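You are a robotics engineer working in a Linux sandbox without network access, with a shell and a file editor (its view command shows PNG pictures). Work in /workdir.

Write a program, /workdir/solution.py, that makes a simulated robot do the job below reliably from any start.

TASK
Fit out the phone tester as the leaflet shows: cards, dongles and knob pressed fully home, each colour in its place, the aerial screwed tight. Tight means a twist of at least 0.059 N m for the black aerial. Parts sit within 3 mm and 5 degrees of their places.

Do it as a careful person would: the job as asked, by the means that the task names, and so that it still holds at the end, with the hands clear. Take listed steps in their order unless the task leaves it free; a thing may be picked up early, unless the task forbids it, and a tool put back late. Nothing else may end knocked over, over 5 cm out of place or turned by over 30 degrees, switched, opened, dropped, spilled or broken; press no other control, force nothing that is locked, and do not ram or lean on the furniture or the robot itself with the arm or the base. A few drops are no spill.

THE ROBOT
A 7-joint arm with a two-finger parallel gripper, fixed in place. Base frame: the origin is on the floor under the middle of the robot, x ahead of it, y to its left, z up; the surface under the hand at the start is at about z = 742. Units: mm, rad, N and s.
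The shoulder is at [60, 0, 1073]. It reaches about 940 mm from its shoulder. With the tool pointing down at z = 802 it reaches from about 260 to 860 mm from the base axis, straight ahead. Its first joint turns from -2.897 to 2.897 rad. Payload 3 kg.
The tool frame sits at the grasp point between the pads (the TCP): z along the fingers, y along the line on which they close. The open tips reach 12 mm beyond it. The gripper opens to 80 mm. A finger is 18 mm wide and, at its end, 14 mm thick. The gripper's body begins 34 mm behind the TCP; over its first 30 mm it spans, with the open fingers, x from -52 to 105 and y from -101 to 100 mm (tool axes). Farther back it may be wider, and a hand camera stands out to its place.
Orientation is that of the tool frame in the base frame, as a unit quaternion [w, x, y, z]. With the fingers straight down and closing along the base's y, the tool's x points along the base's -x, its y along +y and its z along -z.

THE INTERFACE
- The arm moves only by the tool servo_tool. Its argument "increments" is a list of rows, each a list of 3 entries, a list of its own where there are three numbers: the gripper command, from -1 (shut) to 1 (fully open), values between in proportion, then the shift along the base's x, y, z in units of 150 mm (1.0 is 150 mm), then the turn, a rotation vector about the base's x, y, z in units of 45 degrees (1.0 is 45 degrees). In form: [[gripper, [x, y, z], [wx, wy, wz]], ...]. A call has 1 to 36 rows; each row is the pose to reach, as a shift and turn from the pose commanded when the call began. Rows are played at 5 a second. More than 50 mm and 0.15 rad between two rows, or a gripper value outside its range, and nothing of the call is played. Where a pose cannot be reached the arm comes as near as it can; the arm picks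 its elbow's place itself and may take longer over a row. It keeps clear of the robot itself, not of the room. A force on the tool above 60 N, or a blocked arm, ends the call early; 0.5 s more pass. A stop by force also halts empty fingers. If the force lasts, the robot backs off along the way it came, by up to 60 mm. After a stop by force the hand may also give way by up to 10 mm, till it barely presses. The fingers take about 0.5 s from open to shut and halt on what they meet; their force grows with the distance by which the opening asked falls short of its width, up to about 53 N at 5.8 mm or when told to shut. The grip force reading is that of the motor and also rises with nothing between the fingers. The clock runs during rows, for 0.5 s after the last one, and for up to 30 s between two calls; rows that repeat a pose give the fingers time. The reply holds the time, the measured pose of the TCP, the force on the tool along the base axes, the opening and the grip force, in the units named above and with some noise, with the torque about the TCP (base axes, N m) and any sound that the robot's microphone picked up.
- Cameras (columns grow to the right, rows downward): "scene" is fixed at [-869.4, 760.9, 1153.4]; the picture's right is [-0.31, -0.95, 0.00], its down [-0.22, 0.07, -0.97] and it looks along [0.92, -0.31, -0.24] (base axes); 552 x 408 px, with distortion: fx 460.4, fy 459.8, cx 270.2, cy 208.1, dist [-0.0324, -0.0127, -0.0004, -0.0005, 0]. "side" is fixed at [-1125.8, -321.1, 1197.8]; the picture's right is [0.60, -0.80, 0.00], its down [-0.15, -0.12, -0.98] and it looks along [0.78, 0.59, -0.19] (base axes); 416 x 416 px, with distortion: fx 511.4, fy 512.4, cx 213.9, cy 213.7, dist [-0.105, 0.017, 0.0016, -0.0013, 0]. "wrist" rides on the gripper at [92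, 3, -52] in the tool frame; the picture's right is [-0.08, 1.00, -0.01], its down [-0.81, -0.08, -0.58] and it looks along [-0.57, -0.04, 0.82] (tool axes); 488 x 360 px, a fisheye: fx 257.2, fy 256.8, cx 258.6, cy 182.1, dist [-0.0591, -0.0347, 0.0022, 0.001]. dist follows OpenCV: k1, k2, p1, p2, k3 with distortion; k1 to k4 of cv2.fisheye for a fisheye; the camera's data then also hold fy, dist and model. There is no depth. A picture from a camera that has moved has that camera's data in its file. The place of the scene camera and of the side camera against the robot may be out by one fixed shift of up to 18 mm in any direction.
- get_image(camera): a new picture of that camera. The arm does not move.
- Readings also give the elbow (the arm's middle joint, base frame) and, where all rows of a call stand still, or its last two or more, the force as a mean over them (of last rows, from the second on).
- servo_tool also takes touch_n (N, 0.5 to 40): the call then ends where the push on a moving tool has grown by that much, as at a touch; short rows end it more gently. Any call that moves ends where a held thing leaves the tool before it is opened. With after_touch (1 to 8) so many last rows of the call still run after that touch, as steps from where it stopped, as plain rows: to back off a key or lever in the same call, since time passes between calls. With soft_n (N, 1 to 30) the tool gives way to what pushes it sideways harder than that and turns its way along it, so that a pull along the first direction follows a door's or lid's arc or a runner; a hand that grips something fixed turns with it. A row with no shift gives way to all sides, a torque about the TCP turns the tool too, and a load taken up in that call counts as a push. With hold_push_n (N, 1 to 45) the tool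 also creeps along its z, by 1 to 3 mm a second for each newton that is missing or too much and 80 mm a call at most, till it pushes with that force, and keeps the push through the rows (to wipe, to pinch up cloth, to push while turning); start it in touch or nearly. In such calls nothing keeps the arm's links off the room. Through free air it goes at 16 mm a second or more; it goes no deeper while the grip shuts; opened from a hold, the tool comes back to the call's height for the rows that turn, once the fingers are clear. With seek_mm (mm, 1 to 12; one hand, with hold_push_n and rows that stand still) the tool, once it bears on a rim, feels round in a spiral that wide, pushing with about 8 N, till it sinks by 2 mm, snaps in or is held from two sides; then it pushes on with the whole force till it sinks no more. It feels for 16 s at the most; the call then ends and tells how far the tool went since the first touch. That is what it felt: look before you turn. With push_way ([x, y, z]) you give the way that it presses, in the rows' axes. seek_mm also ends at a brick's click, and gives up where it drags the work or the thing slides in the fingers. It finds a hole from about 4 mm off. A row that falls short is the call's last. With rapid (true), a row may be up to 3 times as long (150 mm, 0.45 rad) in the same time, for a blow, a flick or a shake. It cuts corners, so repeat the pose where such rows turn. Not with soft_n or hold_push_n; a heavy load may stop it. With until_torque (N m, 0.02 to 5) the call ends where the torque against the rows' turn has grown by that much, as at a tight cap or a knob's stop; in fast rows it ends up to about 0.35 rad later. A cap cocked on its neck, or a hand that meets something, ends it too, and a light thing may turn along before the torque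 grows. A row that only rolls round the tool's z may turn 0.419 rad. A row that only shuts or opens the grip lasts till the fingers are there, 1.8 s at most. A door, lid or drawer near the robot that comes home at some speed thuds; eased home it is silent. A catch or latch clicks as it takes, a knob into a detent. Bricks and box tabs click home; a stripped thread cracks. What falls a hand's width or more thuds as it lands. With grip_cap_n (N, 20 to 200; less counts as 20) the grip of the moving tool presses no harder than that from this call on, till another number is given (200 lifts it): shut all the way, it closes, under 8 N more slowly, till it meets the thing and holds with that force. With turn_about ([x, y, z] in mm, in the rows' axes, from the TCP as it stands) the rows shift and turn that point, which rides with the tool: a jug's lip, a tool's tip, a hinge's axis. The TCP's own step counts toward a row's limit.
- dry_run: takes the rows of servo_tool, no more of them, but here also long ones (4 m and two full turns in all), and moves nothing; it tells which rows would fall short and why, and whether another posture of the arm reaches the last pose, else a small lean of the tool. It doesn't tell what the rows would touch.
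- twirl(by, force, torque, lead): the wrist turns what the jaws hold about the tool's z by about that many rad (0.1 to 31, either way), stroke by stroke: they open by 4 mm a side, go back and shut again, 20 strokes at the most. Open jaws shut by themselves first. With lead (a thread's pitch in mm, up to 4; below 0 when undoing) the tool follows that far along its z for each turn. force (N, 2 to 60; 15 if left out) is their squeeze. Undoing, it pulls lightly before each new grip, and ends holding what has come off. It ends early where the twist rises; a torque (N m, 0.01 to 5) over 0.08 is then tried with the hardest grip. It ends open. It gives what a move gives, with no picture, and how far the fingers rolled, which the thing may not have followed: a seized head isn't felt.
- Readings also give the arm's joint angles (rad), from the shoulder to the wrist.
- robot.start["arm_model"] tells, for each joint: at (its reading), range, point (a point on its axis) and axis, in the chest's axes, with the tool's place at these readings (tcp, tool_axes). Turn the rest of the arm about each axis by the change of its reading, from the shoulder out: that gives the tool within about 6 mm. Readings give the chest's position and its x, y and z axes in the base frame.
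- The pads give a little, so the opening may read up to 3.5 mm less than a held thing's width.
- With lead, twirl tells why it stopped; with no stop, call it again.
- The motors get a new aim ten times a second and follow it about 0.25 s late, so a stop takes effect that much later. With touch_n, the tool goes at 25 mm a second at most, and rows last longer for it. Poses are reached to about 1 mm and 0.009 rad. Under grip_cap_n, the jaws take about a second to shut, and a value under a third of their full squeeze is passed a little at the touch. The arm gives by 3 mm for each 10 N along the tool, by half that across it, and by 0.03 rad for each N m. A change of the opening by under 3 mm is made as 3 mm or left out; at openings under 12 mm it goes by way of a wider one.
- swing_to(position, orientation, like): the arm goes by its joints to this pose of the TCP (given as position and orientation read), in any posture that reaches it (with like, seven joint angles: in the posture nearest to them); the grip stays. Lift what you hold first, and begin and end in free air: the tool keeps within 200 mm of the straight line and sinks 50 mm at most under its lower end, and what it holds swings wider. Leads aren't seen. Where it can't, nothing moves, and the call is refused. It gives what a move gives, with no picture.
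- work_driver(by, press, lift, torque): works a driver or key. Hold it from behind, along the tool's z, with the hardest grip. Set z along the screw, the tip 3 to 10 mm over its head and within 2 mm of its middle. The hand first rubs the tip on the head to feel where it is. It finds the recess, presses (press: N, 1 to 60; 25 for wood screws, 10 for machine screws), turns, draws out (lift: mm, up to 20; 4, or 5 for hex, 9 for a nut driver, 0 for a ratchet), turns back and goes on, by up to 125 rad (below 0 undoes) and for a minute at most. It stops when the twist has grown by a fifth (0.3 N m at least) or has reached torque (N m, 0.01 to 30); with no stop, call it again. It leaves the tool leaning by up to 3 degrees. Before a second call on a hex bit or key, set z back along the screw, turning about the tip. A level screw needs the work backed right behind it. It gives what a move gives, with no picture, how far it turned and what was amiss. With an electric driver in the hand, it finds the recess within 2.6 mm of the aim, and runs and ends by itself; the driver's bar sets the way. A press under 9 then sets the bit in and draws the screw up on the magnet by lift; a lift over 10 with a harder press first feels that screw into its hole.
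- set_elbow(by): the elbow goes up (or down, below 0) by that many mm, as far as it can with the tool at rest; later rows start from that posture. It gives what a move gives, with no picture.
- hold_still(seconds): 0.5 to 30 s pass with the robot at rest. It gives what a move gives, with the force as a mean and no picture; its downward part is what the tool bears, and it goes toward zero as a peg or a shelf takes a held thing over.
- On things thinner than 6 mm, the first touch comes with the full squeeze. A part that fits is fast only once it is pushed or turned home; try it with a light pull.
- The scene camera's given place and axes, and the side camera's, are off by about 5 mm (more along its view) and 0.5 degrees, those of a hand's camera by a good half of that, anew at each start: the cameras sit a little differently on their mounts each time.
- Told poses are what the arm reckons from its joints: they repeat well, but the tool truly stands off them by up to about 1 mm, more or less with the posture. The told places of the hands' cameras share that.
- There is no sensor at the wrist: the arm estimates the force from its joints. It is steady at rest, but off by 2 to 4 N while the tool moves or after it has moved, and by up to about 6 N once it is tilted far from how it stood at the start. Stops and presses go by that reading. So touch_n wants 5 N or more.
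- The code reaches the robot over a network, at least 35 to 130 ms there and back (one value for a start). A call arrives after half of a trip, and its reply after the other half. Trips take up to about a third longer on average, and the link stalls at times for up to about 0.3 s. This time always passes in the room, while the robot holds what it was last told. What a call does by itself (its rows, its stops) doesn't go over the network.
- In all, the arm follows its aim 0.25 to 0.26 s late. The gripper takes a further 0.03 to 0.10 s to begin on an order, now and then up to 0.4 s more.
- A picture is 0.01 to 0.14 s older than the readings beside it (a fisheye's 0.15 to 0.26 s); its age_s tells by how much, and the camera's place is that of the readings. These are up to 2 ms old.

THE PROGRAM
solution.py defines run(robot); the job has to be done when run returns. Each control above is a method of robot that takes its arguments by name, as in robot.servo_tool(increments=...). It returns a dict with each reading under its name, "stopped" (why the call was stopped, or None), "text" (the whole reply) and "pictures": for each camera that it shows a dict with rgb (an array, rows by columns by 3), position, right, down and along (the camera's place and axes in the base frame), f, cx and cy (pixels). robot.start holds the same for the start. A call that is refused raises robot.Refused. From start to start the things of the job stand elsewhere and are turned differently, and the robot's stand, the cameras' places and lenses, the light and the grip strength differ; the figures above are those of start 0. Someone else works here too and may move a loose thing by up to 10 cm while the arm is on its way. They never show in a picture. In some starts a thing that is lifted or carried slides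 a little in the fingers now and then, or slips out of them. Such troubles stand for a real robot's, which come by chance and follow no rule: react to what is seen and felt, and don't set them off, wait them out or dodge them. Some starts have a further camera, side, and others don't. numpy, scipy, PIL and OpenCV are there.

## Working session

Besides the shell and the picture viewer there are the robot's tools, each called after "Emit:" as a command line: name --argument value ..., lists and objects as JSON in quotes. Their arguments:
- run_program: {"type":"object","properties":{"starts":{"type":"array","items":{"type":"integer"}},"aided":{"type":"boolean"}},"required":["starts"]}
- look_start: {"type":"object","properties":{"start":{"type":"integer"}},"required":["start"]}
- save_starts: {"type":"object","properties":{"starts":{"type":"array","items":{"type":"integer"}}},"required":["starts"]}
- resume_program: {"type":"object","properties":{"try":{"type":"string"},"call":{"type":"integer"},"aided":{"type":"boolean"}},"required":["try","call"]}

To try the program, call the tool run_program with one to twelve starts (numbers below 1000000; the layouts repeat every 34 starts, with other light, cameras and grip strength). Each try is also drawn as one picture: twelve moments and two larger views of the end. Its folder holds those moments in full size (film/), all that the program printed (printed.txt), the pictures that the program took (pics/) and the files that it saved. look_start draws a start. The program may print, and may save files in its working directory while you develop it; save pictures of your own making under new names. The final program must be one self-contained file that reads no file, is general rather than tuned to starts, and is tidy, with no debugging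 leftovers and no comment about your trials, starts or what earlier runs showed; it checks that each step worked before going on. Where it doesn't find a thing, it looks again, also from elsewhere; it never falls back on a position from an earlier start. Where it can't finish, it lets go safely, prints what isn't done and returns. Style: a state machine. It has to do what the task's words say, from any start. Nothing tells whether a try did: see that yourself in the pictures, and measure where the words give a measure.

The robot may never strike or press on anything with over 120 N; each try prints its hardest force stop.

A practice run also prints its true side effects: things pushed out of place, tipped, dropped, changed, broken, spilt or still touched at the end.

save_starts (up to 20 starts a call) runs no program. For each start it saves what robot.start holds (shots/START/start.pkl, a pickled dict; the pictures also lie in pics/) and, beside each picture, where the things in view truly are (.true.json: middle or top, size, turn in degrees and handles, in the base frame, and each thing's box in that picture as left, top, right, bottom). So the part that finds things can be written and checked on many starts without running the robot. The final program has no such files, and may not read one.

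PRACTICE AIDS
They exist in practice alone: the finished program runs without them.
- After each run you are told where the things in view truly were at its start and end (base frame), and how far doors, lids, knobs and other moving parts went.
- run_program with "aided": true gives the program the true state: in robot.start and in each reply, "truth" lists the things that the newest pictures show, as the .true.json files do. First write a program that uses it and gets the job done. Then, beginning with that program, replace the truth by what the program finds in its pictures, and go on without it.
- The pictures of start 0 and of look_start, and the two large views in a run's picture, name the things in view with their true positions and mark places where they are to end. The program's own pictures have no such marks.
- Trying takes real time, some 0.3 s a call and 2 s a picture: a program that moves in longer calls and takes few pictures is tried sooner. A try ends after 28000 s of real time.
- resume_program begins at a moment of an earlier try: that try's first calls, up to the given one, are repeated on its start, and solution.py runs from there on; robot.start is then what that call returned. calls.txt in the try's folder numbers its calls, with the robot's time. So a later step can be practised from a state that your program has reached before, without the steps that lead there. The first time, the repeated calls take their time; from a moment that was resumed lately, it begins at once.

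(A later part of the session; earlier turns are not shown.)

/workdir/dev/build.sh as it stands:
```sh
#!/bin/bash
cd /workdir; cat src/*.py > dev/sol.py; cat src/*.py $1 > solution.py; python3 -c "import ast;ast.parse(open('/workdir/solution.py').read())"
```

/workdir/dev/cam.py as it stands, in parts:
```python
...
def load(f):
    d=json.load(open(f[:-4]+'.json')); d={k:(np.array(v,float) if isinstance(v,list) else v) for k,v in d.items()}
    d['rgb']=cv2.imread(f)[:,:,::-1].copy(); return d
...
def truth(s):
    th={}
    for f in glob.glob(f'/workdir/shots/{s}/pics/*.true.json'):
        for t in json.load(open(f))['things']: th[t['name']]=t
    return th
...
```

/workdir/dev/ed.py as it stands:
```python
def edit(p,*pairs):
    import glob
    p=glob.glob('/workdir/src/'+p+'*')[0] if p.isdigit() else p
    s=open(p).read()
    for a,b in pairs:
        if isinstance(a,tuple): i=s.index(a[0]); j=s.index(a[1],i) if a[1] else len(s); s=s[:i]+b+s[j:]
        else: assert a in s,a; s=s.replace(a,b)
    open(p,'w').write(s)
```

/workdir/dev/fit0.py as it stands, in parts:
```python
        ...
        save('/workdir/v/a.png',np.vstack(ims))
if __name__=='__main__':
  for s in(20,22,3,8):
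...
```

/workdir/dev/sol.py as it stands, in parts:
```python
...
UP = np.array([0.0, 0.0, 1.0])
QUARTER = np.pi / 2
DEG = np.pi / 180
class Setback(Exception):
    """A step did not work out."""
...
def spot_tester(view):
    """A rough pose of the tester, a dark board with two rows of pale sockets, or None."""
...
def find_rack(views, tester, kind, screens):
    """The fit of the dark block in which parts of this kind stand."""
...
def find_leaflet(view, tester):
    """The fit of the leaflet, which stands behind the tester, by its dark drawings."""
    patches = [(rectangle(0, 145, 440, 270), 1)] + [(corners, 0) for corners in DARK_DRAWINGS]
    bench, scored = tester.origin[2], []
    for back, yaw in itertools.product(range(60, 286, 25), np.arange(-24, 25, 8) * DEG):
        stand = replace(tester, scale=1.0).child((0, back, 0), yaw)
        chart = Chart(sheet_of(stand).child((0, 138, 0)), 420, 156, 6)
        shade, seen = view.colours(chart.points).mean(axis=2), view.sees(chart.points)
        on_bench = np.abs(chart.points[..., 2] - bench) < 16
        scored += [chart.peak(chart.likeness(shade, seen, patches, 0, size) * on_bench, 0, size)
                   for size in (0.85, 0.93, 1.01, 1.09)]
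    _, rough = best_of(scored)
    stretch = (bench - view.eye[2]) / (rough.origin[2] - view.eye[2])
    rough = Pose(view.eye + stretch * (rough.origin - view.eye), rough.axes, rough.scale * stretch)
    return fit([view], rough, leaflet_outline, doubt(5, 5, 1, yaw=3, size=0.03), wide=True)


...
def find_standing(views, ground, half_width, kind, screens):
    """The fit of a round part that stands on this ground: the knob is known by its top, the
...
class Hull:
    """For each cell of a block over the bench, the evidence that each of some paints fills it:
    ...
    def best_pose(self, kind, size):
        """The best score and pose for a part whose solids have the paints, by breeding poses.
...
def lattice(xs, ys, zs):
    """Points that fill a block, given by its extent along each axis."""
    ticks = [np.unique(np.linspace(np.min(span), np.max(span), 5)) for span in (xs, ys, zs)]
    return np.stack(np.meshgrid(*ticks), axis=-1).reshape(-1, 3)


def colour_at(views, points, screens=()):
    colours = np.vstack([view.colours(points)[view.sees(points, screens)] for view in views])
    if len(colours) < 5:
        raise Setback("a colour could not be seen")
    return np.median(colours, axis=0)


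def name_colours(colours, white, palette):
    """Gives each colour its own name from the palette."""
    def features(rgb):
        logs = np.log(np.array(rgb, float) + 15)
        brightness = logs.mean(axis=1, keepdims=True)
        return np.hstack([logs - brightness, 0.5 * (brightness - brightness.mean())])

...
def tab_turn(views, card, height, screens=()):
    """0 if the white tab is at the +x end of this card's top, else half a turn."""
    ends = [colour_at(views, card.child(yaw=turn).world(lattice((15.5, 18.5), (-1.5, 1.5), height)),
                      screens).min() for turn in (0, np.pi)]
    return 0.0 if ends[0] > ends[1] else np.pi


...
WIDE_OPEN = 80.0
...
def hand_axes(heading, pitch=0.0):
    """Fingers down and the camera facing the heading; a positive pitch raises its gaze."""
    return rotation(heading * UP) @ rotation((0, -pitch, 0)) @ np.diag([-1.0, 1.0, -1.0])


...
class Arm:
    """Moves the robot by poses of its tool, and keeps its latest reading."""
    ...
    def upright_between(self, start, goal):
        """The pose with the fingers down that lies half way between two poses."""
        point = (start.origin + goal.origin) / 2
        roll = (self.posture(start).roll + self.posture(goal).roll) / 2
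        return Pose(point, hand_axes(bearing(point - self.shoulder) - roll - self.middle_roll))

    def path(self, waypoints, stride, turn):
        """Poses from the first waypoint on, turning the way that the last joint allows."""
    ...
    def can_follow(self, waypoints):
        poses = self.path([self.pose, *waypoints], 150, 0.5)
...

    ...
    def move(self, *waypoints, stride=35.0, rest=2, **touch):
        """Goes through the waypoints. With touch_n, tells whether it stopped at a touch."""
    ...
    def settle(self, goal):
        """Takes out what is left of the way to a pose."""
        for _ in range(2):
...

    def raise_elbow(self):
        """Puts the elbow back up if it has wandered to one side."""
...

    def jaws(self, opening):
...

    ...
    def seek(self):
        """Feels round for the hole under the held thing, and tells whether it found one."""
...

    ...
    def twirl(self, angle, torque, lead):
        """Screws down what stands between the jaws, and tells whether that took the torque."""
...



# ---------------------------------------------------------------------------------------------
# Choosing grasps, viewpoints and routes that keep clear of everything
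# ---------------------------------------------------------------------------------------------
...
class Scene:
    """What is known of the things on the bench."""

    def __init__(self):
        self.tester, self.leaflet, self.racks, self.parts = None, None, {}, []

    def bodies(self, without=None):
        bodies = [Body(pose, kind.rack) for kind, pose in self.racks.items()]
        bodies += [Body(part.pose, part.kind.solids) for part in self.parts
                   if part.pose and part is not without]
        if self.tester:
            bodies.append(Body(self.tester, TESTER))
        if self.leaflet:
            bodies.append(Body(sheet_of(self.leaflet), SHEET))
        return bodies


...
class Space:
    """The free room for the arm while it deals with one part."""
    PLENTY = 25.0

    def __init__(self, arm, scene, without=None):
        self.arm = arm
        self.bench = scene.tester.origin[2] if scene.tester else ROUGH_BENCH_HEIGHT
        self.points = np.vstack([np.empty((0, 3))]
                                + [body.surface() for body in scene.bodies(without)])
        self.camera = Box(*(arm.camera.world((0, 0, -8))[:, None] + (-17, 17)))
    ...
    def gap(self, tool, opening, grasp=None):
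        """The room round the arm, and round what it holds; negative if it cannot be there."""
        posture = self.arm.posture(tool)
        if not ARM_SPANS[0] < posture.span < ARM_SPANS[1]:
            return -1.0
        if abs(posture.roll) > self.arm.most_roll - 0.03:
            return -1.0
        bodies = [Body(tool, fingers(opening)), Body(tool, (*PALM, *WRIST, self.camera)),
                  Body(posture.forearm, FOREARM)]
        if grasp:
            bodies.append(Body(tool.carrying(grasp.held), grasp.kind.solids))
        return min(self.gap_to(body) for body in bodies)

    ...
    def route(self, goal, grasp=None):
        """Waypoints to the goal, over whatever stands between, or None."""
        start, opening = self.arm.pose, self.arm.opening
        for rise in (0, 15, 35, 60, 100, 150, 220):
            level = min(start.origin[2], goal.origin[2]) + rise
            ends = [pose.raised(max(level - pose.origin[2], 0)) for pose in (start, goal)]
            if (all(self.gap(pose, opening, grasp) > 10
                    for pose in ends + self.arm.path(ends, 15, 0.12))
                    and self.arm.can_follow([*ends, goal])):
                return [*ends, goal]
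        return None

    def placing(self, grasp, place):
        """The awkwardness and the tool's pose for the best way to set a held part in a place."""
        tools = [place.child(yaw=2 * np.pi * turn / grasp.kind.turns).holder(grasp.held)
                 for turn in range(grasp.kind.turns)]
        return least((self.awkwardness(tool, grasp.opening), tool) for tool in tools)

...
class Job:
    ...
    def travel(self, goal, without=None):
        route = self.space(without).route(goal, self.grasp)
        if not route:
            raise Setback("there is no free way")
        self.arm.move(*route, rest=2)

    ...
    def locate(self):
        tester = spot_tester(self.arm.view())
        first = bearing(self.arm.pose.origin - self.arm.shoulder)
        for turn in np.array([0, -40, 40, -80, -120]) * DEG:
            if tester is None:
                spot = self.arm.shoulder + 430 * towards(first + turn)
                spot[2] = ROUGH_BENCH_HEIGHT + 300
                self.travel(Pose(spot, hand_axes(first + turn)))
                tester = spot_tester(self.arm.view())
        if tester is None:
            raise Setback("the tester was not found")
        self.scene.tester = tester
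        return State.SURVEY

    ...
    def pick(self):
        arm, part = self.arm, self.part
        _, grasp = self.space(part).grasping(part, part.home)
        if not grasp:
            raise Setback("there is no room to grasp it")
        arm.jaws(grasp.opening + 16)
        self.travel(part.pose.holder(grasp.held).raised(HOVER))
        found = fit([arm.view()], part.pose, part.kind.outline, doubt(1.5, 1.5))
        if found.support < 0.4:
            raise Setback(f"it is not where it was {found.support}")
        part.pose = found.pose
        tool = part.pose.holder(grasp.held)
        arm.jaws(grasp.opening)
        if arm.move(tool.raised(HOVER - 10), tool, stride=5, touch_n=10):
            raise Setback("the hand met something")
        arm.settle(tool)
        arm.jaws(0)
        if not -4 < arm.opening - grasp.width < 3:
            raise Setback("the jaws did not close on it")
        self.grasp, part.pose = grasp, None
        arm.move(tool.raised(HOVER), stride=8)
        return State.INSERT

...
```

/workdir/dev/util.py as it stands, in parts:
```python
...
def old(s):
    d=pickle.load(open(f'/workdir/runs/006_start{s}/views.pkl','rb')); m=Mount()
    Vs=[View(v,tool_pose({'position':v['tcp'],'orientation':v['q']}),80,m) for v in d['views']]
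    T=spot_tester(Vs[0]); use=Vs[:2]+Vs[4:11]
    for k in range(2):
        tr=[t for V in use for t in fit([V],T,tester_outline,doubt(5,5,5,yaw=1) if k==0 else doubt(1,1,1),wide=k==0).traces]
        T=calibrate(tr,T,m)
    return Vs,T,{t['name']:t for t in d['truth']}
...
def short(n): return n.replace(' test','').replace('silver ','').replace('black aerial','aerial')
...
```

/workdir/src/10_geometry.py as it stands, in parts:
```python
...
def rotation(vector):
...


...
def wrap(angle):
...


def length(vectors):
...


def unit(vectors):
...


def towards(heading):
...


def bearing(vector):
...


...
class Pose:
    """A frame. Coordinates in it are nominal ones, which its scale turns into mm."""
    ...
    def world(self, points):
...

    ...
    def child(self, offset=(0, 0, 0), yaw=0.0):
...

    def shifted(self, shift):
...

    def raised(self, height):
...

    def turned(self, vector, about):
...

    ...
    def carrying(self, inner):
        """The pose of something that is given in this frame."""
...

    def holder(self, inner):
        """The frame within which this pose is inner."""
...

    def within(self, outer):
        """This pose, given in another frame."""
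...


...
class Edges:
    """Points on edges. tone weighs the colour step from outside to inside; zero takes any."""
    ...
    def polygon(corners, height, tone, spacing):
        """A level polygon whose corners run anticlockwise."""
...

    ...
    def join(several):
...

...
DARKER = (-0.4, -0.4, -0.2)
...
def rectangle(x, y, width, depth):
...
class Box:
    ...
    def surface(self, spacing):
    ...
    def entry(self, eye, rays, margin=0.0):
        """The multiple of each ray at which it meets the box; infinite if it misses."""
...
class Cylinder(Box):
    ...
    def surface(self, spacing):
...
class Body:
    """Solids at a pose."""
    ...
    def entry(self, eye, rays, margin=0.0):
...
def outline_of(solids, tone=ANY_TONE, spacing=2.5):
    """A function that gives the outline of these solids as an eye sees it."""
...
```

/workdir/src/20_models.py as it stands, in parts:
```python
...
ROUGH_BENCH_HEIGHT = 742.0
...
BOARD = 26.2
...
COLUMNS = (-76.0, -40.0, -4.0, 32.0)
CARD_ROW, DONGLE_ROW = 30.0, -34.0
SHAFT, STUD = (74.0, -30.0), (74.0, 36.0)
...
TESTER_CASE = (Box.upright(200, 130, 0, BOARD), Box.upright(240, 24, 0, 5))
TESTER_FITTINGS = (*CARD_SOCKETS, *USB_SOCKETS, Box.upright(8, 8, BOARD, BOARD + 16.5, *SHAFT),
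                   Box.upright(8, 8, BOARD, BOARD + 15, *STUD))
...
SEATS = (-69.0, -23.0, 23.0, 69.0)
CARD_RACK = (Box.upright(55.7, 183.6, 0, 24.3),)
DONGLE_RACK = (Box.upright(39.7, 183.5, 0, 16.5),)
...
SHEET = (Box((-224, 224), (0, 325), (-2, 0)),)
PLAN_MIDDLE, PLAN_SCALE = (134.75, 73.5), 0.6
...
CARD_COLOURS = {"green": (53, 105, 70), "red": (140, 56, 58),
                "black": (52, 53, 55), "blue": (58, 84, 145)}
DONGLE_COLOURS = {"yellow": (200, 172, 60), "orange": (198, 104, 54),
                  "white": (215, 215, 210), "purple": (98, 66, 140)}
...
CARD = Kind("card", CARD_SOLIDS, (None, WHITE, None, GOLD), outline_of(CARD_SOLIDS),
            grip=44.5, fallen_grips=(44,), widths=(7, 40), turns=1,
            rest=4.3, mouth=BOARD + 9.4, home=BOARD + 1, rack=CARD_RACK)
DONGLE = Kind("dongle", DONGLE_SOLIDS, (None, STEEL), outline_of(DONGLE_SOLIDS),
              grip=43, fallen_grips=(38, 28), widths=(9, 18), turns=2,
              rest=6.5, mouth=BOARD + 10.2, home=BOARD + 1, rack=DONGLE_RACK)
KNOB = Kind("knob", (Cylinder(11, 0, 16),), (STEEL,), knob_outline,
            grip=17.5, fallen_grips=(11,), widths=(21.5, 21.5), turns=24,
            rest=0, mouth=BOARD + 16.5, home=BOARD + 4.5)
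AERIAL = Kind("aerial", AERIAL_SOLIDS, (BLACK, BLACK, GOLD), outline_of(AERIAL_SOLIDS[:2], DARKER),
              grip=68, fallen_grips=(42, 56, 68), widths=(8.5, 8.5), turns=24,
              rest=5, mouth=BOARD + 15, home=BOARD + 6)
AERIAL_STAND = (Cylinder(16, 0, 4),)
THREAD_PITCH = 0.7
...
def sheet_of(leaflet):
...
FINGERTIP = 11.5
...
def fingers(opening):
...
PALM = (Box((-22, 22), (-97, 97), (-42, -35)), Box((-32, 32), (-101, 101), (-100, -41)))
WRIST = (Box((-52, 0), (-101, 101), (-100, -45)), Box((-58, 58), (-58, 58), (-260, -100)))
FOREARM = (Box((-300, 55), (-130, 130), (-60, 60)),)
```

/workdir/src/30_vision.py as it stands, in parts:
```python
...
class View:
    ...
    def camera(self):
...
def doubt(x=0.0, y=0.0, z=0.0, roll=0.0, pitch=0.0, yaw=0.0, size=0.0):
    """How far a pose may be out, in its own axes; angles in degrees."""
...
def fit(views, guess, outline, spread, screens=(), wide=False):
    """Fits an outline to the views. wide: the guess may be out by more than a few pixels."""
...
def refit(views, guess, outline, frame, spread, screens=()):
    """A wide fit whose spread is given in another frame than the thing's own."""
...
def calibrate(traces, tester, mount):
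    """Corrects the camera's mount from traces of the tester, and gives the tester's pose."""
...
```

View /workdir/v/a.png

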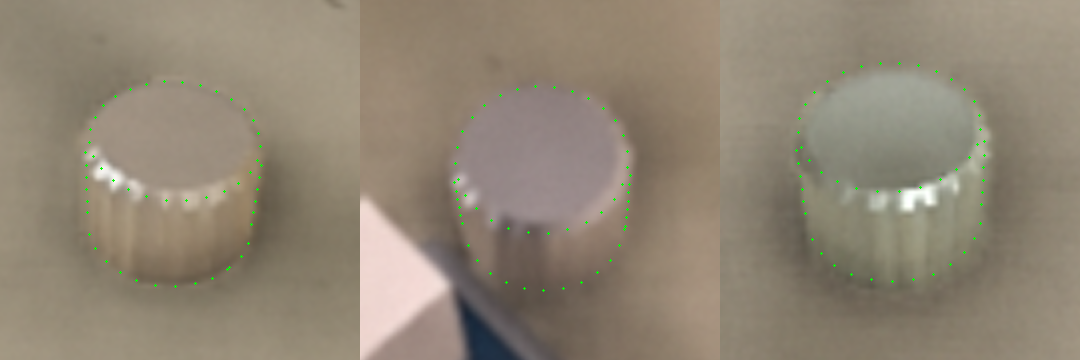

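```bash
cd /workdir; cat > src/60_plan.py <<'E'
# ---------------------------------------------------------------------------------------------
# Choosing grasps, places and routes that keep clear of everything
# ---------------------------------------------------------------------------------------------

HOVER = 35.0
STEPS = (CARD, DONGLE, KNOB, AERIAL)
SPARE_SPOTS = [(x, y, 0) for y in (-120, -165) for x in (-45, 105, -110, 30)]


@dataclass(frozen=True, eq=False)
class Place:
    pose: Pose       # of a part that sits there
    turns: int       # in so many equal turns it may sit there
    depth: float     # by so much it sinks in


class Status(Enum):
    WAITING = auto()
    HELD = auto()
    LOST = auto()
    FITTED = auto()


@dataclass(eq=False)
class Part:
    kind: Kind
    name: str
    paints: list
    home: Place
    pose: Pose       # where it was last known to be
    status: Status = Status.WAITING

    def sits_in(self, place):
        offset = self.pose.origin - place.pose.origin
        return length(offset[:2]) < 3 and offset[2] < place.depth + 1 and self.pose.tilt < 10 * DEG


class Scene:
    """What is known of the things on the bench."""

    def __init__(self):
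        self.tester, self.fixtures, self.parts = None, [], []
        self.seats = {kind: [] for kind in STEPS}

    def bodies(self, without=None, done=()):
        """All but one part; parts of the steps that are taken as done are in their homes."""
        return self.fixtures + [
            Body(part.home.pose if part.kind in done else part.pose, part.kind.solids)
            for part in self.parts
            if part is not without and part.status in (Status.WAITING, Status.FITTED)]

    def is_loose(self, part):
        return not any(part.sits_in(place) for place in (part.home, *self.seats[part.kind]))

    def standing_places(self, kind):
        spots = [Place(self.tester.child(spot), kind.turns, 0) for spot in SPARE_SPOTS]
        return spots if kind.is_round else self.seats[kind]

    def lying_places(self, kind):
        half = max(solid.half[1] for solid in kind.solids)
        for spot, yaw, side in itertools.product(SPARE_SPOTS, np.arange(0, 360, 30) * DEG, (-1, 1)):
            middle = self.tester.child(spot + half * UP, yaw)
            lying = middle.turned(side * QUARTER * middle.axes[:, 0], middle.origin)
            yield Place(lying.child(-kind.middle), 1, 0)


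@dataclass(frozen=True, eq=False)
class Grasp:
    kind: Kind
    held: Pose       # the part within the tool's frame
    width: float
    shallow: bool    # the fingers have to go down to what the part lies on

    @property
    def opening(self):
        return round(self.width) + 12


def way_out(tool):
    """The most upward direction in which open jaws can leave what is between them."""
    return unit(UP - tool.axes[2, 1] * tool.axes[:, 1])


def backed_off(tool, distance=HOVER):
    return tool.shifted(distance * way_out(tool))


def least(scored):
    return min(scored, key=lambda entry: entry[0], default=(np.inf, None))


class Space:
    """The free room for the arm while it deals with one part."""
    PLENTY = 25.0

    def __init__(self, arm, scene, part=None, done=()):
        self.arm, self.scene, self.part = arm, scene, part
        self.bench = scene.tester.origin[2] if scene.tester else ROUGH_BENCH_HEIGHT
        self.points = np.vstack([np.empty((0, 3))]
                                + [body.surface() for body in scene.bodies(part, done)])
        self.hand = (*PALM, *WRIST, Box(*(arm.camera.world((0, 0, -8))[:, None] + (-16, 16))))

    def gap_to(self, body):
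        corners = body.corners()
        low, high = corners.min(axis=0), corners.max(axis=0)
        near = self.points[self.points[:, 2] > low[2] - self.PLENTY]
        near = near[((near > low - self.PLENTY) & (near < high + self.PLENTY)).all(axis=1)]
        return min(body.distance(near).min(initial=self.PLENTY), low[2] - self.bench)

    def gap(self, tool, opening, grasp=None):
        """The room round the arm, and round what it holds; negative if it cannot be there."""
        posture = self.arm.posture(tool)
        bodies = [(Body(tool, self.hand), 1.5), (Body(tool, fingers(round(opening))), 0),
                  (Body(posture.forearm, FOREARM), 0)]
        if grasp:
            bodies.append((Body(tool.carrying(grasp.held), grasp.kind.solids), 0))
        gap = self.PLENTY if posture.possible else -1.0
        for body, margin in bodies:
            if gap > 0:
                gap = min(gap, self.gap_to(body) - margin)
        return gap

    def awkwardness(self, tool, opening):
        """Small for a roomy pose with the wrist in mid range, infinite for an impossible one."""
        if self.gap(tool, opening) < 0.2 or not self.arm.posture(backed_off(tool, 60)).possible:
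            return np.inf
        tightness = 4 / max(self.gap(backed_off(tool, 2), opening), 0.2)
        return tightness + (self.arm.posture(tool).roll / self.arm.most_roll) ** 6

    def route(self, goal, grasp=None):
        """Waypoints to the goal, over whatever stands between, or None."""
        arm, start = self.arm, self.arm.pose
        for upright, rise in itertools.product((False, True), range(0, 250, 12)):
            level = min(start.origin[2], goal.origin[2]) + rise
            first, last = (pose.raised(max(level - pose.origin[2], 0)) for pose in (start, goal))
            over = [first, arm.upright_between(first, last), last] if upright else [first, last]
            if (all(self.gap(pose, arm.opening, grasp) > 10
                    for pose in over + arm.path(over, 15, 0.12))
                    and arm.can_follow([*over, goal])):
                return [*over, goal]
        return None

    def grasps(self, pose):
        """(awkwardness, grasp) for the ways to take the part at this pose, the best first."""
        kind, size, stands = self.part.kind, pose.scale, pose.tilt < 12 * DEG
        sides = 4 if not kind.is_round else kind.turns if stands else 2
        found = {}
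        for height, side, pitch in itertools.product([kind.grip] if stands else kind.fallen_grips,
                                                     range(sides), np.arange(-110, 111, 5) * DEG):
            heading = 2 * np.pi * side / sides + kind.is_round * bearing(pose.axes[2])
            by_edges = sides == 4 and side % 2
            tool = pose.carrying(Pose(size * height * UP, hand_axes(heading, pitch)))
            lean = np.arccos(np.clip(-tool.axes[2, 2], -1, 1))
            if lean > 55 * DEG or abs(tool.axes[2, 1]) > 0.7:
                continue
            grasp = Grasp(kind, pose, size * kind.widths[by_edges], False)
            bite = np.abs(way_out(tool) @ tool.axes) @ (9, 0, FINGERTIP)
            while not stands and bite > 1 and self.gap_to(Body(tool, fingers(grasp.opening))) < 0.3:
                tool, bite = backed_off(tool, 1), bite - 1
            cost = (self.awkwardness(tool, grasp.opening) + 2 * np.hypot(pitch, lean)
                    + 2 * by_edges + max(2.5 - bite, 0))
            alike = (height, pitch, side if sides <= 4 else 0)
            if cost < found.get(alike, [np.inf])[0]:
                found[alike] = cost, replace(grasp, held=pose.within(tool), shallow=bite < 6)
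        return sorted(found.values(), key=lambda entry: entry[0])

    def placing(self, grasp, place):
        """The awkwardness and the tool's pose for the best way to set a held part in a place."""
        tools = [place.pose.child(yaw=2 * np.pi * turn / place.turns).holder(grasp.held)
                 for turn in range(place.turns)]
        return least((self.awkwardness(tool, grasp.opening), tool) for tool in tools)

    def best_grasp(self, grasps, place):
        """The best of these grasps for bringing the part to a place, or None."""
        best = np.inf, None
        if self.gap_to(Body(place.pose.raised(place.depth + 4), self.part.kind.solids)) > 3:
            for cost, grasp in grasps:
                if cost < best[0]:
                    best = least([best, (cost + self.placing(grasp, place)[0], grasp)])
        return best[1]

    def leg(self, grasps, places, leads_on):
        """The grasp and the first of these places to bring the part to, if it leads on."""
        for place in places:
            grasp = self.best_grasp(grasps, place)
            if grasp and leads_on(place):
                return grasp, place
        return None

    def way_home(self, pose):
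        """The first leg from a pose: home, or to a place where the part can be taken anew."""
        home = self.part.home
        return self.leg(self.grasps(pose), [home, *self.scene.standing_places(self.part.kind)],
                        lambda place: place is home or self.best_grasp(self.grasps(place.pose), home))

    def way_aside(self):
        """A leg to a spare spot, if the part would be shut in once the others are fitted."""
        kind, pose = self.part.kind, self.part.pose
        later = Space(self.arm, self.scene, self.part, STEPS[:STEPS.index(kind) + 1])
        if later.way_home(pose):
            return None
        places = itertools.chain(self.scene.standing_places(kind), self.scene.lying_places(kind))
        return self.leg(self.grasps(pose), places, lambda place: later.way_home(place.pose))

    def over(self, point, opening):
        """The roomiest pose of the tool at a point. It leans only if it has to."""
        outward = towards(bearing(point - self.arm.shoulder))
        for lean in np.arange(0, 9, 0.5) * DEG:
            tools = [Pose(point, rotation(lean * np.cross(outward, UP)) @ hand_axes(heading))
                     for heading in self.scene.tester.yaw + np.arange(0, 360, 15) * DEG]
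            cost, tool = least((self.awkwardness(tool, opening), tool) for tool in tools)
            if cost < np.inf:
                return tool
        raise Setback("there is no room for the hand over it")


E
cat > src/70_job.py <<'E'
# ---------------------------------------------------------------------------------------------
# The job
# ---------------------------------------------------------------------------------------------

TIGHTENING_TORQUE = 0.09
MOST_SETBACKS = 7

# Aim in the tester's frame, turn from straight ahead, pitch and distance of the survey's views.
SURVEY = (((0, 90, 0), 0, 0.3, 400), ((-130, -30, 0), 50, -0.2, 330), ((0, 0, BOARD), 80, 0.3, 220),
          ((0, 0, BOARD), 0, -0.4, 190), ((0, 0, BOARD), -70, 0, 200), ((130, -30, 0), -50, -0.2, 330),
          ((0, 0, 0), 0, -0.25, 380))


class State(Enum):
    LOCATE = auto()
    SURVEY = auto()
    LIST = auto()
    CHOOSE = auto()
    FIND = auto()
    PICK = auto()
    CARRY = auto()
    INSERT = auto()
    PRESS = auto()
    SCREW = auto()
    RECOVER = auto()
    WITHDRAW = auto()
    END = auto()


class Job:
    """Each state is a method of its name, which returns the next state or raises a Setback."""

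    def __init__(self, robot):
        self.arm, self.scene, self.state = Arm(robot), Scene(), State.LOCATE
        self.leaflet, self.views = None, []
        self.part, self.grasp, self.place = None, None, None
        self.setbacks = Counter()

    def run(self):
        while self.state is not State.END:
            try:
                self.state = getattr(self, self.state.name.lower())()
            except (Setback, self.arm.robot.Refused) as setback:
                print(f"{self.state.name} {self.part.name if self.part else 'bench'}: {setback}")
                self.setbacks[self.part] += 1
                if self.state is State.WITHDRAW:
                    self.state = State.END
                elif self.setbacks[self.part] < MOST_SETBACKS:
                    self.state = State.RECOVER
                else:
                    self.state = State.WITHDRAW
        left = [part.name for part in self.pending] if self.scene.parts else ["everything"]
        print(f"Not done: {', '.join(left)}." if left else "The tester is fitted out.")

    # Means that the states share

    @property
    def pending(self):
        return [part for part in self.scene.parts if part.status is not Status.FITTED]

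    @property
    def holding(self):
        return self.part is not None and self.part.status is Status.HELD

    def space(self, part=None):
        return Space(self.arm, self.scene, part)

    def follow(self, route):
        if not route:
            raise Setback("there is no free way")
        self.arm.move(*route)
        self.arm.raise_elbow()

    def travel(self, goal):
        self.follow(self.space().route(goal, self.grasp if self.holding else None))

    def look(self, target, turn, pitch, distance):
        """A view of the target, from as nearly that side as there is room for. Each setback
        moves the viewpoint a little."""
        arm, space = self.arm, self.space()
        arm.jaws(WIDE_OPEN)
        heading = self.scene.tester.yaw + QUARTER + turn + 0.25 * np.sin(2 * self.setbacks[self.part])
        changes = itertools.product(np.arange(-180, 180, 20) * DEG, (0, 0.2, -0.2, 0.4, 0.6), (0, 50, 120))
        route = None
        for swerve, tilt, back in sorted(changes, key=lambda change: np.abs(change) @ (1, 2, 0.006)):
            axes = hand_axes(heading + swerve, pitch + tilt)
            gaze = Pose(target - axes @ arm.camera.world((0, 0, distance + back)), axes)
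            route = space.gap(gaze, WIDE_OPEN) > 18 and space.route(gaze)
            if route:
                break
        self.follow(route)
        return arm.view()

    def look_round(self, target, distance):
        turns = np.array([-95, 0, 95]) * DEG * np.sign(self.arm.posture(self.arm.pose).roll)
        return [self.look(target, turn, 0, distance) for turn in turns]

    def hover(self, tool, opening):
        """Goes over the part and checks that it is still there. Gives the tool's pose for it."""
        part = self.part
        self.arm.jaws(opening + 18)
        self.travel(backed_off(tool))
        found = refit([self.arm.view()], part.pose, part.kind.outline, Pose.level(tool.origin),
                      doubt(1.5, 1.5), self.scene.bodies(part))
        shift = found.pose.origin - part.pose.origin
        if found.support > 0.35 and length(shift) < 3.5:
            part.pose, tool = part.pose.shifted(shift / 2), tool.shifted(shift / 2)
        elif not self.setbacks[part]:
            raise Setback("it is not where it was")
        self.arm.jaws(opening)
        return tool

    def close_in(self, tool):
        if self.arm.move(tool, stride=5, touch_n=10):
            raise Setback("the hand met something")
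        self.arm.settle(tool)

    def let_go(self, status):
        self.part.pose, self.part.status = self.arm.pose.carrying(self.grasp.held), status
        self.arm.jaws(self.grasp.opening)
        self.arm.move(backed_off(self.arm.pose), stride=10, rest=1)

    # The states

    def locate(self):
        """Finds the tester, looking round the robot if it is not in sight."""
        arm, self.scene = self.arm, Scene()
        first = bearing(arm.pose.origin - arm.shoulder)
        tester = spot_tester(arm.view())
        for turn in np.array([0, -40, 40, -80, -120]) * DEG:
            if tester is None:
                spot = arm.shoulder + 430 * towards(first + turn)
                spot[2] = ROUGH_BENCH_HEIGHT + 300
                self.travel(Pose(spot, hand_axes(first + turn)))
                tester = spot_tester(arm.view())
        if tester is None:
            raise Setback("the tester was not found")
        self.scene.tester = tester
        return State.SURVEY

    def survey(self):
        """Views the bench from all sides, and sets the camera's mount right on the tester."""
        scene, tester = self.scene, self.scene.tester
        self.views, self.leaflet = [], None
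        for aim, turn, pitch, distance in SURVEY:
            self.views.append(self.look(tester.world(aim), turn * DEG, pitch, distance))
            if self.leaflet is None:
                self.leaflet = find_leaflet(self.views[0], tester).sure("the leaflet")
                scene.fixtures = [Body(sheet_of(self.leaflet), SHEET)]
        for spread, wide in ((doubt(8, 8, 6, yaw=1.5, size=0.02), True), (doubt(1, 1, 1), False)):
            fits = [fit([view], tester, tester_outline, spread, wide=wide) for view in self.views]
            traces = [found.traces[0] for found in fits if found.support > 0.7]
            if len(traces) < 4:
                raise Setback("the tester was not seen well")
            tester = calibrate(traces, tester, self.arm.mount)
        self.leaflet = find_leaflet(self.views[0], tester).sure("the leaflet")
        scene.tester = tester
        scene.fixtures = [Body(sheet_of(self.leaflet), SHEET), Body(tester, TESTER_CASE),
                          Body(tester, TESTER_FITTINGS)]
        return State.LIST

    def list(self):
        """Reads the leaflet, and lists each part with where it is and where it belongs."""
        scene, tester, views, parts = self.scene, self.scene.tester, self.views, []
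        views.append(self.look(sheet_of(self.leaflet).world((*PLAN_MIDDLE, 0)),
                               wrap(self.leaflet.yaw - tester.yaw), 0.15, 240))
        white, plan = read_plan(views[-1], self.leaflet)

        def add(kind, name, pose, spot, turn=0.0, colour=None):
            paints = [colour if paint is None else white / PAPER * paint for paint in kind.paints]
            home = Place(tester.child((*spot, kind.home), turn), kind.turns,
                         tester.scale * (kind.mouth - kind.home))
            parts.append(Part(kind, name, paints, home, pose))

        def screens():
            return scene.fixtures + [Body(part.pose, part.kind.solids) for part in parts]

        for kind in (CARD, DONGLE):
            rack = find_rack(views, tester, kind, screens()).sure(f"the {kind.name}s' rack")
            stock = read_rack(views, rack, kind, white)
            scene.fixtures.append(Body(rack, kind.rack))
            scene.seats[kind] = [Place(pose, 2, rack.scale * (kind.rack[0].high[2] - kind.rest))
                                 for pose, _ in stock.values()]
            for name, spot, turn in plan[kind]:
                pose, colour = stock[name]
                add(kind, f"{name} {kind.name}", pose, spot, turn, colour)
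        for kind, spot in ((KNOB, SHAFT), (AERIAL, STUD)):
            found = find_standing(views, tester.child(kind.rest * UP), 380, kind, screens())
            add(kind, kind.name, found.sure(f"the {kind.name}"), spot)
        scene.fixtures.append(Body(parts[-1].pose.child(-AERIAL.rest * UP), AERIAL_STAND))
        scene.seats[AERIAL] = [Place(parts[-1].pose, AERIAL.turns, 0)]
        scene.parts = parts
        return State.CHOOSE

    def choose(self):
        """Chooses the part of the leaflet's present step to deal with next, and how."""
        pending = self.pending
        for part in sorted(pending, key=lambda part: (part.status is not Status.LOST,
                                                      not part.sits_in(part.home),
                                                      not self.scene.is_loose(part))):
            self.part, space = part, self.space(part)
            if part.status is Status.LOST:
                return State.FIND
            if part.sits_in(part.home):
                return State.SCREW if part.kind is AERIAL else State.PRESS
            leg = part.kind is pending[0].kind and space.way_home(part.pose)
            leg = leg or self.scene.is_loose(part) and space.way_aside()
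            if leg:
                self.grasp, self.place = leg
                return State.PICK
        if pending:
            self.part = pending[0]
            raise Setback("there is no room to grasp it")
        return State.WITHDRAW

    def find(self):
        """Looks for a part round where it was last, and then all over the bench."""
        part, tester = self.part, self.scene.tester
        all_over = [tester.world((x, -30, 0)) for x in (-150, 150)]
        for aims, distance, half_width in (([part.pose.origin], 290, 160), (all_over, 360, 400)):
            aims = [np.append(aim[:2], tester.origin[2]) for aim in aims]
            views = [view for aim in aims for view in self.look_round(aim, distance)]
            hull = Hull(views, np.mean(aims, axis=0), half_width, 2 + half_width / 160, part.paints, self.scene.bodies())
            _, rough = hull.best_pose(part.kind, tester.scale)
            middle = rough.world(part.kind.middle)
            views += self.look_round(middle, 190)
            hull = Hull(views, np.append(middle[:2], tester.origin[2]), 65, 1.5, part.paints, self.scene.bodies())
            score, rough = hull.best_pose(part.kind, tester.scale)
            found = refit(views, rough, outline_of(part.kind.solids), Pose.level(middle), doubt(1, 1, 1, 2, 2, 2), self.scene.bodies())
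            self.note = score, found.support
            if found.support > 0.45:
                part.pose, part.status = found.pose, Status.WAITING
                return State.CHOOSE
        raise Setback("it was not found")

    def pick(self):
        """Takes the part, and lifts it off its seat."""
        arm, part, grasp = self.arm, self.part, self.grasp
        tool = self.hover(part.pose.holder(grasp.held), grasp.opening)
        self.close_in(backed_off(tool, 4 * grasp.shallow))
        if grasp.shallow:
            arm.move(backed_off(tool, -4), stride=1, touch_n=5)
        offset = (part.pose.within(arm.pose).origin - grasp.held.origin) * (1, 0, 1)
        arm.jaws(0)
        if not -4 < arm.opening - grasp.width < 3.5:
            raise Setback("the jaws did not close on it")
        self.grasp, part.status = replace(grasp, held=grasp.held.shifted(offset)), Status.HELD
        arm.move(tool.raised(HOVER), stride=8, rest=1)
        return State.CARRY

    def carry(self):
        """Brings the part over its place, and looks whether it has slid in the fingers."""
        arm, grasp, place = self.arm, self.grasp, self.place
        self.travel(self.space().placing(grasp, place)[1].raised(place.depth + 16))
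        view = arm.view()
        found = refit([view], view.tool.carrying(grasp.held), grasp.kind.outline, view.tool,
                      doubt(x=2, y=0.3, z=2.5, pitch=5))
        held = found.pose.within(view.tool)
        if found.support > 0.6 and length(held.origin - grasp.held.origin) > 5:
            self.grasp = replace(grasp, held=held)
        return State.INSERT

    def insert(self):
        """Feels the part into its place. In its home, a push fit is pressed till it snaps."""
        arm, part, place = self.arm, self.part, self.place
        _, tool = self.space().placing(self.grasp, place)
        self.close_in(tool.raised(place.depth + 6))
        unloaded, arm.snapped = arm.force, False
        arm.move(tool.raised(-4), stride=1.5, touch_n=6)
        if place.depth and not arm.snapped and arm.pose.origin[2] > tool.origin[2] + 2 and not arm.seek():
            raise Setback("it did not go in")
        push_fit = place is part.home and part.kind is not AERIAL
        if push_fit and not arm.snapped:
            arm.press(unloaded, 44, tool.origin[2] - 4)
        self.let_go(Status.FITTED if arm.snapped else Status.LOST if push_fit else Status.WAITING)
        return State.CHOOSE

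    def press(self):
        """Presses a part that stands in its home with the shut fingertips."""
        arm, part = self.arm, self.part
        tool = self.space(part).over(part.home.pose.world(part.kind.top * UP) + FINGERTIP * UP, 0)
        arm.jaws(0)
        self.travel(tool.raised(part.home.depth + 12))
        unloaded, arm.snapped = arm.force, False
        arm.move(tool.raised(-4), stride=1.5, touch_n=6)
        arm.press(unloaded, 48, tool.origin[2] - 4)
        height = arm.pose.origin[2] - tool.origin[2]
        arm.move(tool.raised(HOVER), stride=10)
        if not arm.snapped and abs(height) > 1.5:
            raise Setback("it did not go home")
        part.pose, part.status = part.home.pose, Status.FITTED
        return State.CHOOSE

    def screw(self):
        """Turns the aerial on its stud till it takes the torque."""
        arm, part = self.arm, self.part
        tool = self.space(part).over(part.home.pose.world(AERIAL.grip * UP), 20)
        self.hover(tool, 20)
        self.close_in(tool)
        for _ in range(5):
            if arm.twirl(10, TIGHTENING_TORQUE, THREAD_PITCH):
                part.pose, part.status = part.home.pose, Status.FITTED
                arm.jaws(24)
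                arm.move(arm.pose.raised(HOVER), stride=10)
                return State.CHOOSE
            arm.settle(tool)
        raise Setback("it did not get tight")

    def recover(self):
        """Backs off. A part that is still held is tried again, any other is looked for."""
        arm, part = self.arm, self.part
        if part is None:
            return State.LOCATE
        if self.holding and arm.opening < 1:
            back = part.pose.origin - arm.pose.origin
            part.pose = replace(part.pose, origin=arm.pose.origin + unit(back) * min(length(back), 80))
        if not self.holding or arm.opening < 1:
            part.status = Status.LOST
            arm.jaws(max(arm.asked_opening, min(arm.opening + 12, WIDE_OPEN)))
        if arm.pose.origin[2] < self.scene.tester.origin[2] + 130:
            arm.move(backed_off(arm.pose), stride=8)
        return State.CARRY if self.holding else State.FIND

    def withdraw(self):
        """Sets down what is still held, and takes the hand clear."""
        arm, tester = self.arm, self.scene.tester
        if self.holding:
            arm.move(arm.pose.raised(tester.origin[2] - arm.pose.origin[2]), stride=3, touch_n=6)
            self.let_go(Status.LOST)
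        if tester:
            spot = tester.world((0, -100, 250))
            self.travel(Pose(spot, hand_axes(bearing(spot - arm.shoulder))))
        return State.END


def run(robot):
    Job(robot).run()
E
cd dev; python3 - <<'E'
from ed import edit
edit('30',('''    traces: list

''','''    traces: list

    def sure(self, what):
        if self.support < 0.55:
            raise Setback(f"{what} was not found")
        return self.pose

'''),("fingers(opening) + PALM","fingers(round(opening)) + PALM"))
edit('20',("# Colours as they look where paper is (235, 235, 235).\n","# Colours as they look beside paper of this brightness.\nPAPER = 235\n"),
("    rack: tuple = ()\n","    rack: tuple = ()\n    palette: dict = None\n"),("rack=CARD_RACK)","rack=CARD_RACK, palette=CARD_COLOURS)"),
("rack=DONGLE_RACK)","rack=DONGLE_RACK,\n              palette=DONGLE_COLOURS)"),
("FOREARM = (Box((-300, 55), (-130, 130), (-60, 60)),)","FOREARM = (Box((-280, 55), (-130, 130), (-60, 60)),)"))
edit('40',("features(235 * np","features(PAPER * np"),
(("def read_plan",None),'''def read_plan(view, leaflet):
    """From the leaflet's view from above: the paper's white, and for cards and for dongles the
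    colour, spot and turn of each."""
    sheet = sheet_of(leaflet)
    border = Edges.polygon(rectangle(0, 0, 199, 130), 0, DARKER, 8)
    drawing = fit([view], replace(sheet.child((*PLAN_MIDDLE, 0)), scale=sheet.scale * PLAN_SCALE),
                  lambda _eye: border, doubt(2, 2, 2, yaw=0.5), wide=True).sure("the view from above")
    white, plan = colour_at([view], drawing.world(lattice((-80, 80), (-88, -74), 0))), {}
    for kind, row in ((CARD, CARD_ROW), (DONGLE, DONGLE_ROW)):
        tops = [drawing.child((x, row, 0), QUARTER) for x in COLUMNS]
        patch = lattice((-0.25, 0.25), (-0.17, 0.17), 0) * (*kind.widths[::-1], 0)
        names = name_colours([colour_at([view], top.world(patch)) for top in tops], white, kind.palette)
        plan[kind] = [(name, (x, row), QUARTER + (kind is CARD and tab_turn([view], top, 0)))
                      for name, x, top in zip(names, COLUMNS, tops)]
    return white, plan


def read_rack(views, rack, kind, white):
    """For each colour's name, the pose of that part in the rack and how it looks."""
    poses = [rack.child((0, y, kind.rest)) for y in SEATS]
    patch = lattice((-0.25, 0.25), 0, (41, 46)) * (kind.widths[1], 0, 1)
    colours = [colour_at(views, pose.world(patch)) for pose in poses]
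    if kind is CARD:
        poses = [pose.child(yaw=tab_turn(views, pose, 47)) for pose in poses]
    return dict(zip(name_colours(colours, white, kind.palette), zip(poses, colours)))


'''))
E
grep -m3 -o '"things.\{600\}' ../runs/016_start2/pics/*.true.json 2>/dev/null | head -1; python3 -c "
import pickle;D=pickle.load(open('../runs/016_start7/rec.pkl','rb'));print(D['rec'][-1]['truth'][:2])"; tail -c 1500 ../runs/017_start8/printed.txt | head -c 300
```

```text
[{'name': 'green test card', 'centre': [297.0, 669.0, 796.0], 'size': [7.0, 39.0, 48.0], 'yaw': 4.0, 'tilt': 1, 'foot_top_z': [772.0, 820.0]}, {'name': 'red test card', 'centre': [332.0, 671.0, 796.0], 'size': [7.0, 39.0, 48.0], 'yaw': 4.0, 'tilt': 0, 'foot_top_z': [772.0, 820.0]}]
State.INSERT blue card rm was stopped: {stopped}")
<run_path>.Setback: the arm was stopped: stopped in row 8: the held thing left the tool; the commanded pose is now the measured one
```

```bash
cd /workdir/dev; sed -i 's/State.LIST/State.INVENTORY/; s/    LIST = auto/    INVENTORY = auto/; s/def list(self)/def inventory(self)/' ../src/70_job.py; ./build.sh dev/tail.py; python3 -c "
from cam import truth
for k,v in truth(9).items(): print(k,{a:b for a,b in v.items() if a in('centre','size','yaw')})
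print([ (s,len([k for k in truth(s) if any(w in k for w in('card','dongle','knob','aerial'))])) for s in range(34)])
" | cut -c1-400
```

```text
green test card {'centre': [154.0, 642.0, 773.0], 'size': [7.0, 40.0, 49.0], 'yaw': 92.0}
red test card {'centre': [158.0, 549.0, 773.0], 'size': [7.0, 40.0, 49.0], 'yaw': 92.0}
black test card {'centre': [152.0, 688.0, 773.0], 'size': [7.0, 40.0, 49.0], 'yaw': -88.0}
blue test card {'centre': [156.0, 596.0, 773.0], 'size': [7.0, 40.0, 49.0], 'yaw': 92.0}
yellow dongle {'centre': [526.0, 611.0, 776.0], 'size': [9.0, 18.0, 50.0], 'yaw': 92.0}
purple dongle {'centre': [522.0, 703.0, 776.0], 'size': [9.0, 18.0, 50.0], 'yaw': 92.0}
white dongle {'centre': [524.0, 657.0, 776.0], 'size': [9.0, 18.0, 50.0], 'yaw': 92.0}
orange dongle {'centre': [527.0, 564.0, 776.0], 'size': [9.0, 18.0, 50.0], 'yaw': 92.0}
black aerial {'centre': [385.0, 508.0, 789.0], 'size': [14.0, 14.0, 78.0], 'yaw': 2.0}
silver knob {'centre': [393.0, 761.0, 752.0], 'size': [22.0, 22.0, 16.0], 'yaw': -153.0}
[(0, 10), (1, 10), (2, 10), (3, 10), (4, 10), (5, 10), (6, 10), (7, 10), (8, 10), (9, 10), (10, 10), (11, 10), (12, 10), (13, 10), (14, 10), (15, 10), (16, 10), (17, 10), (18, 10), (19, 10), (20, 10), (21, 10), (22, 10), (23, 10), (24, 10), (25, 10), (26, 10), (27, 10), (28, 10), (29, 10), (30, 10), (31, 10), (32, 10), (33, 10)]
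```

```bash
cd /workdir/dev; cat > sim.py <<'E'
from util import *
from cam import truth
class FakeRobot:
    Refused=KeyError
    def __init__(s,n): s.start=pickle.load(open(f'/workdir/shots/{n}/start.pkl','rb'))
    def dry_run(s,increments): assert len(increments)<=36; return {}
def put(arm,P):
    x,y,z,w=Rotation.from_matrix(P.axes).as_quat(); arm.reading={**arm.reading,'position':P.origin,'orientation':[w,x,y,z]}
def make(n,back=110):
    th={short(k):v for k,v in truth(n).items()}; job=Job(FakeRobot(n)); sc=job.scene
    C={k:np.array([v['centre'] for m,v in th.items() if m.endswith(k.name)]) for k in STEPS}
    s=length(C[CARD][:,None]-C[CARD]).max()/138; a,b=C[CARD].mean(0),C[DONGLE].mean(0)
    T=Pose.level(a,bearing(b-a),s).child((190,20,-29)); sc.tester=T
    sc.fixtures=[Body(sheet_of(T.child((20,back,0))),SHEET),Body(T,TESTER_CASE),Body(T,TESTER_FITTINGS)]
    rng=np.random.default_rng(n)
    def add(k,name,pose,spot,turn=0): sc.parts.append(Part(k,name,None,Place(T.child((*spot,k.home),turn),k.turns,s*(k.mouth-k.home)),pose))
    for k,x,row in ((CARD,-190,CARD_ROW),(DONGLE,180,DONGLE_ROW)):
        rack=T.child((x,-20,0)); sc.fixtures.append(Body(rack,k.rack)); sc.seats[k]=[Place(rack.child((0,y,k.rest)),2,s*(k.rack[0].high[2]-k.rest)) for y in SEATS]
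        for c,i in enumerate(rng.permutation(4)): add(k,f'{k.name[0]}{i}{c}',sc.seats[k][i].pose.child(yaw=np.pi*rng.integers(2)),(COLUMNS[c],row),QUARTER)
    for k,spot in ((KNOB,SHAFT),(AERIAL,STUD)): add(k,k.name,Pose.level([*C[k][0][:2],T.origin[2]+s*k.rest],T.yaw,s),spot)
    sc.fixtures.append(Body(sc.parts[-1].pose.child(-5*UP),AERIAL_STAND)); sc.seats[AERIAL]=[Place(sc.parts[-1].pose,24,0)]
    return job
def play(job,until=None):
    sc,arm,o=job.scene,job.arm,[]
    for _ in range(25):
        if until and until(job): break
        try: st=job.choose()
        except Setback as e: o.append(f'FAIL {job.part.name} {e}'); break
        if st is State.WITHDRAW: break
        p=job.part
        if st is State.SCREW:
            t=job.space(p).over(p.home.pose.world(AERIAL.grip*UP),20); p.status=Status.FITTED
            if t.axes[2,2]>-.99999: o.append('lean%.1f'%(np.arccos(-t.axes[2,2])/DEG))
            continue
        if st.name=='DRAG':
            a,b=job.stroke; p.pose=p.pose.shifted(b.origin-a.origin); o.append(f'{p.name}:drag'); put(arm,b.raised(HOVER))
            while Space(arm,sc,p).gap_to(Body(p.pose.raised(-1),p.kind.solids))>0: p.pose=p.pose.raised(-1)
            continue
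        g,pl=job.grasp,job.place; tool=p.pose.holder(g.held); arm.reading={**arm.reading,'width':g.opening+18}
        if not job.space().route(backed_off(tool)): o.append('NOROUTE1 '+p.name)
        put(arm,tool.raised(HOVER)); p.status=Status.HELD; arm.reading['width']=g.width
        c,t2=job.space().placing(g,pl)
        if not job.space().route(t2.raised(pl.depth+16),g): o.append('NOROUTE2 '+p.name)
        put(arm,backed_off(t2)); p.pose=t2.carrying(g.held); p.status=Status.FITTED if pl is p.home and p.kind is not AERIAL else Status.WAITING
        pitch=round(np.arctan2(-g.held.axes[0,2],-g.held.axes[2,2])/DEG); edge=g.width>1.2*p.kind.widths[0]
        if abs(pitch)>=15 or pl is not p.home or (edge and p.kind is CARD): o.append(f"{p.name}:{pitch}{'E'*int(edge)}{'' if pl is p.home else '>lie' if pl.pose.tilt>1 else '>rest'}")
    return o
if __name__=='__main__':
    for n in range(*map(int,sys.argv[1:4])):
        t=time.time(); print(n,*play(make(n)),round(time.time()-t),flush=True)
E
export OMP_NUM_THREADS=1 OPENBLAS_NUM_THREADS=1; (timeout 560 python3 sim.py 0 34 2 > /tmp/a.txt 2>&1 &  timeout 560 python3 sim.py 1 34 2 > /tmp/b.txt 2>&1; wait); sort -n /tmp/a.txt /tmp/b.txt
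```

```text
0 NOROUTE1 c20 d21:-15 d33:30E 16
1 d30:-40E d21:-20 lean1.0 18
2 knob:0>rest 20
3 19
4 knob:0>rest knob:-35 17
5 13
6 d30:15E 17
7 d33:25E FAIL knob there is no room to grasp it 6
8 d30:20E 18
9 d32:-35E FAIL knob there is no room to grasp it 13
10 knob:15 13
11 15
12 FAIL knob there is no room to grasp it 17
13 18
14 d33:25E 13
15 20
16 12
17 19
18 NOROUTE1 c00 d31:25E 16
19 FAIL knob there is no room to grasp it 19
20 13
21 14
22 d20:-15 d32:30E 12
23 knob:0>rest d23:20E FAIL d32 there is no room to grasp it 16
24 NOROUTE1 knob knob:0>rest 16
25 17
26 14
27 knob:5>rest d31:20E 22
28 13
29 d31:25E 13
30 d03:-20 15
31 d31:-40E d23:15E lean1.0 17
32 15
33 d31:15E 14
```

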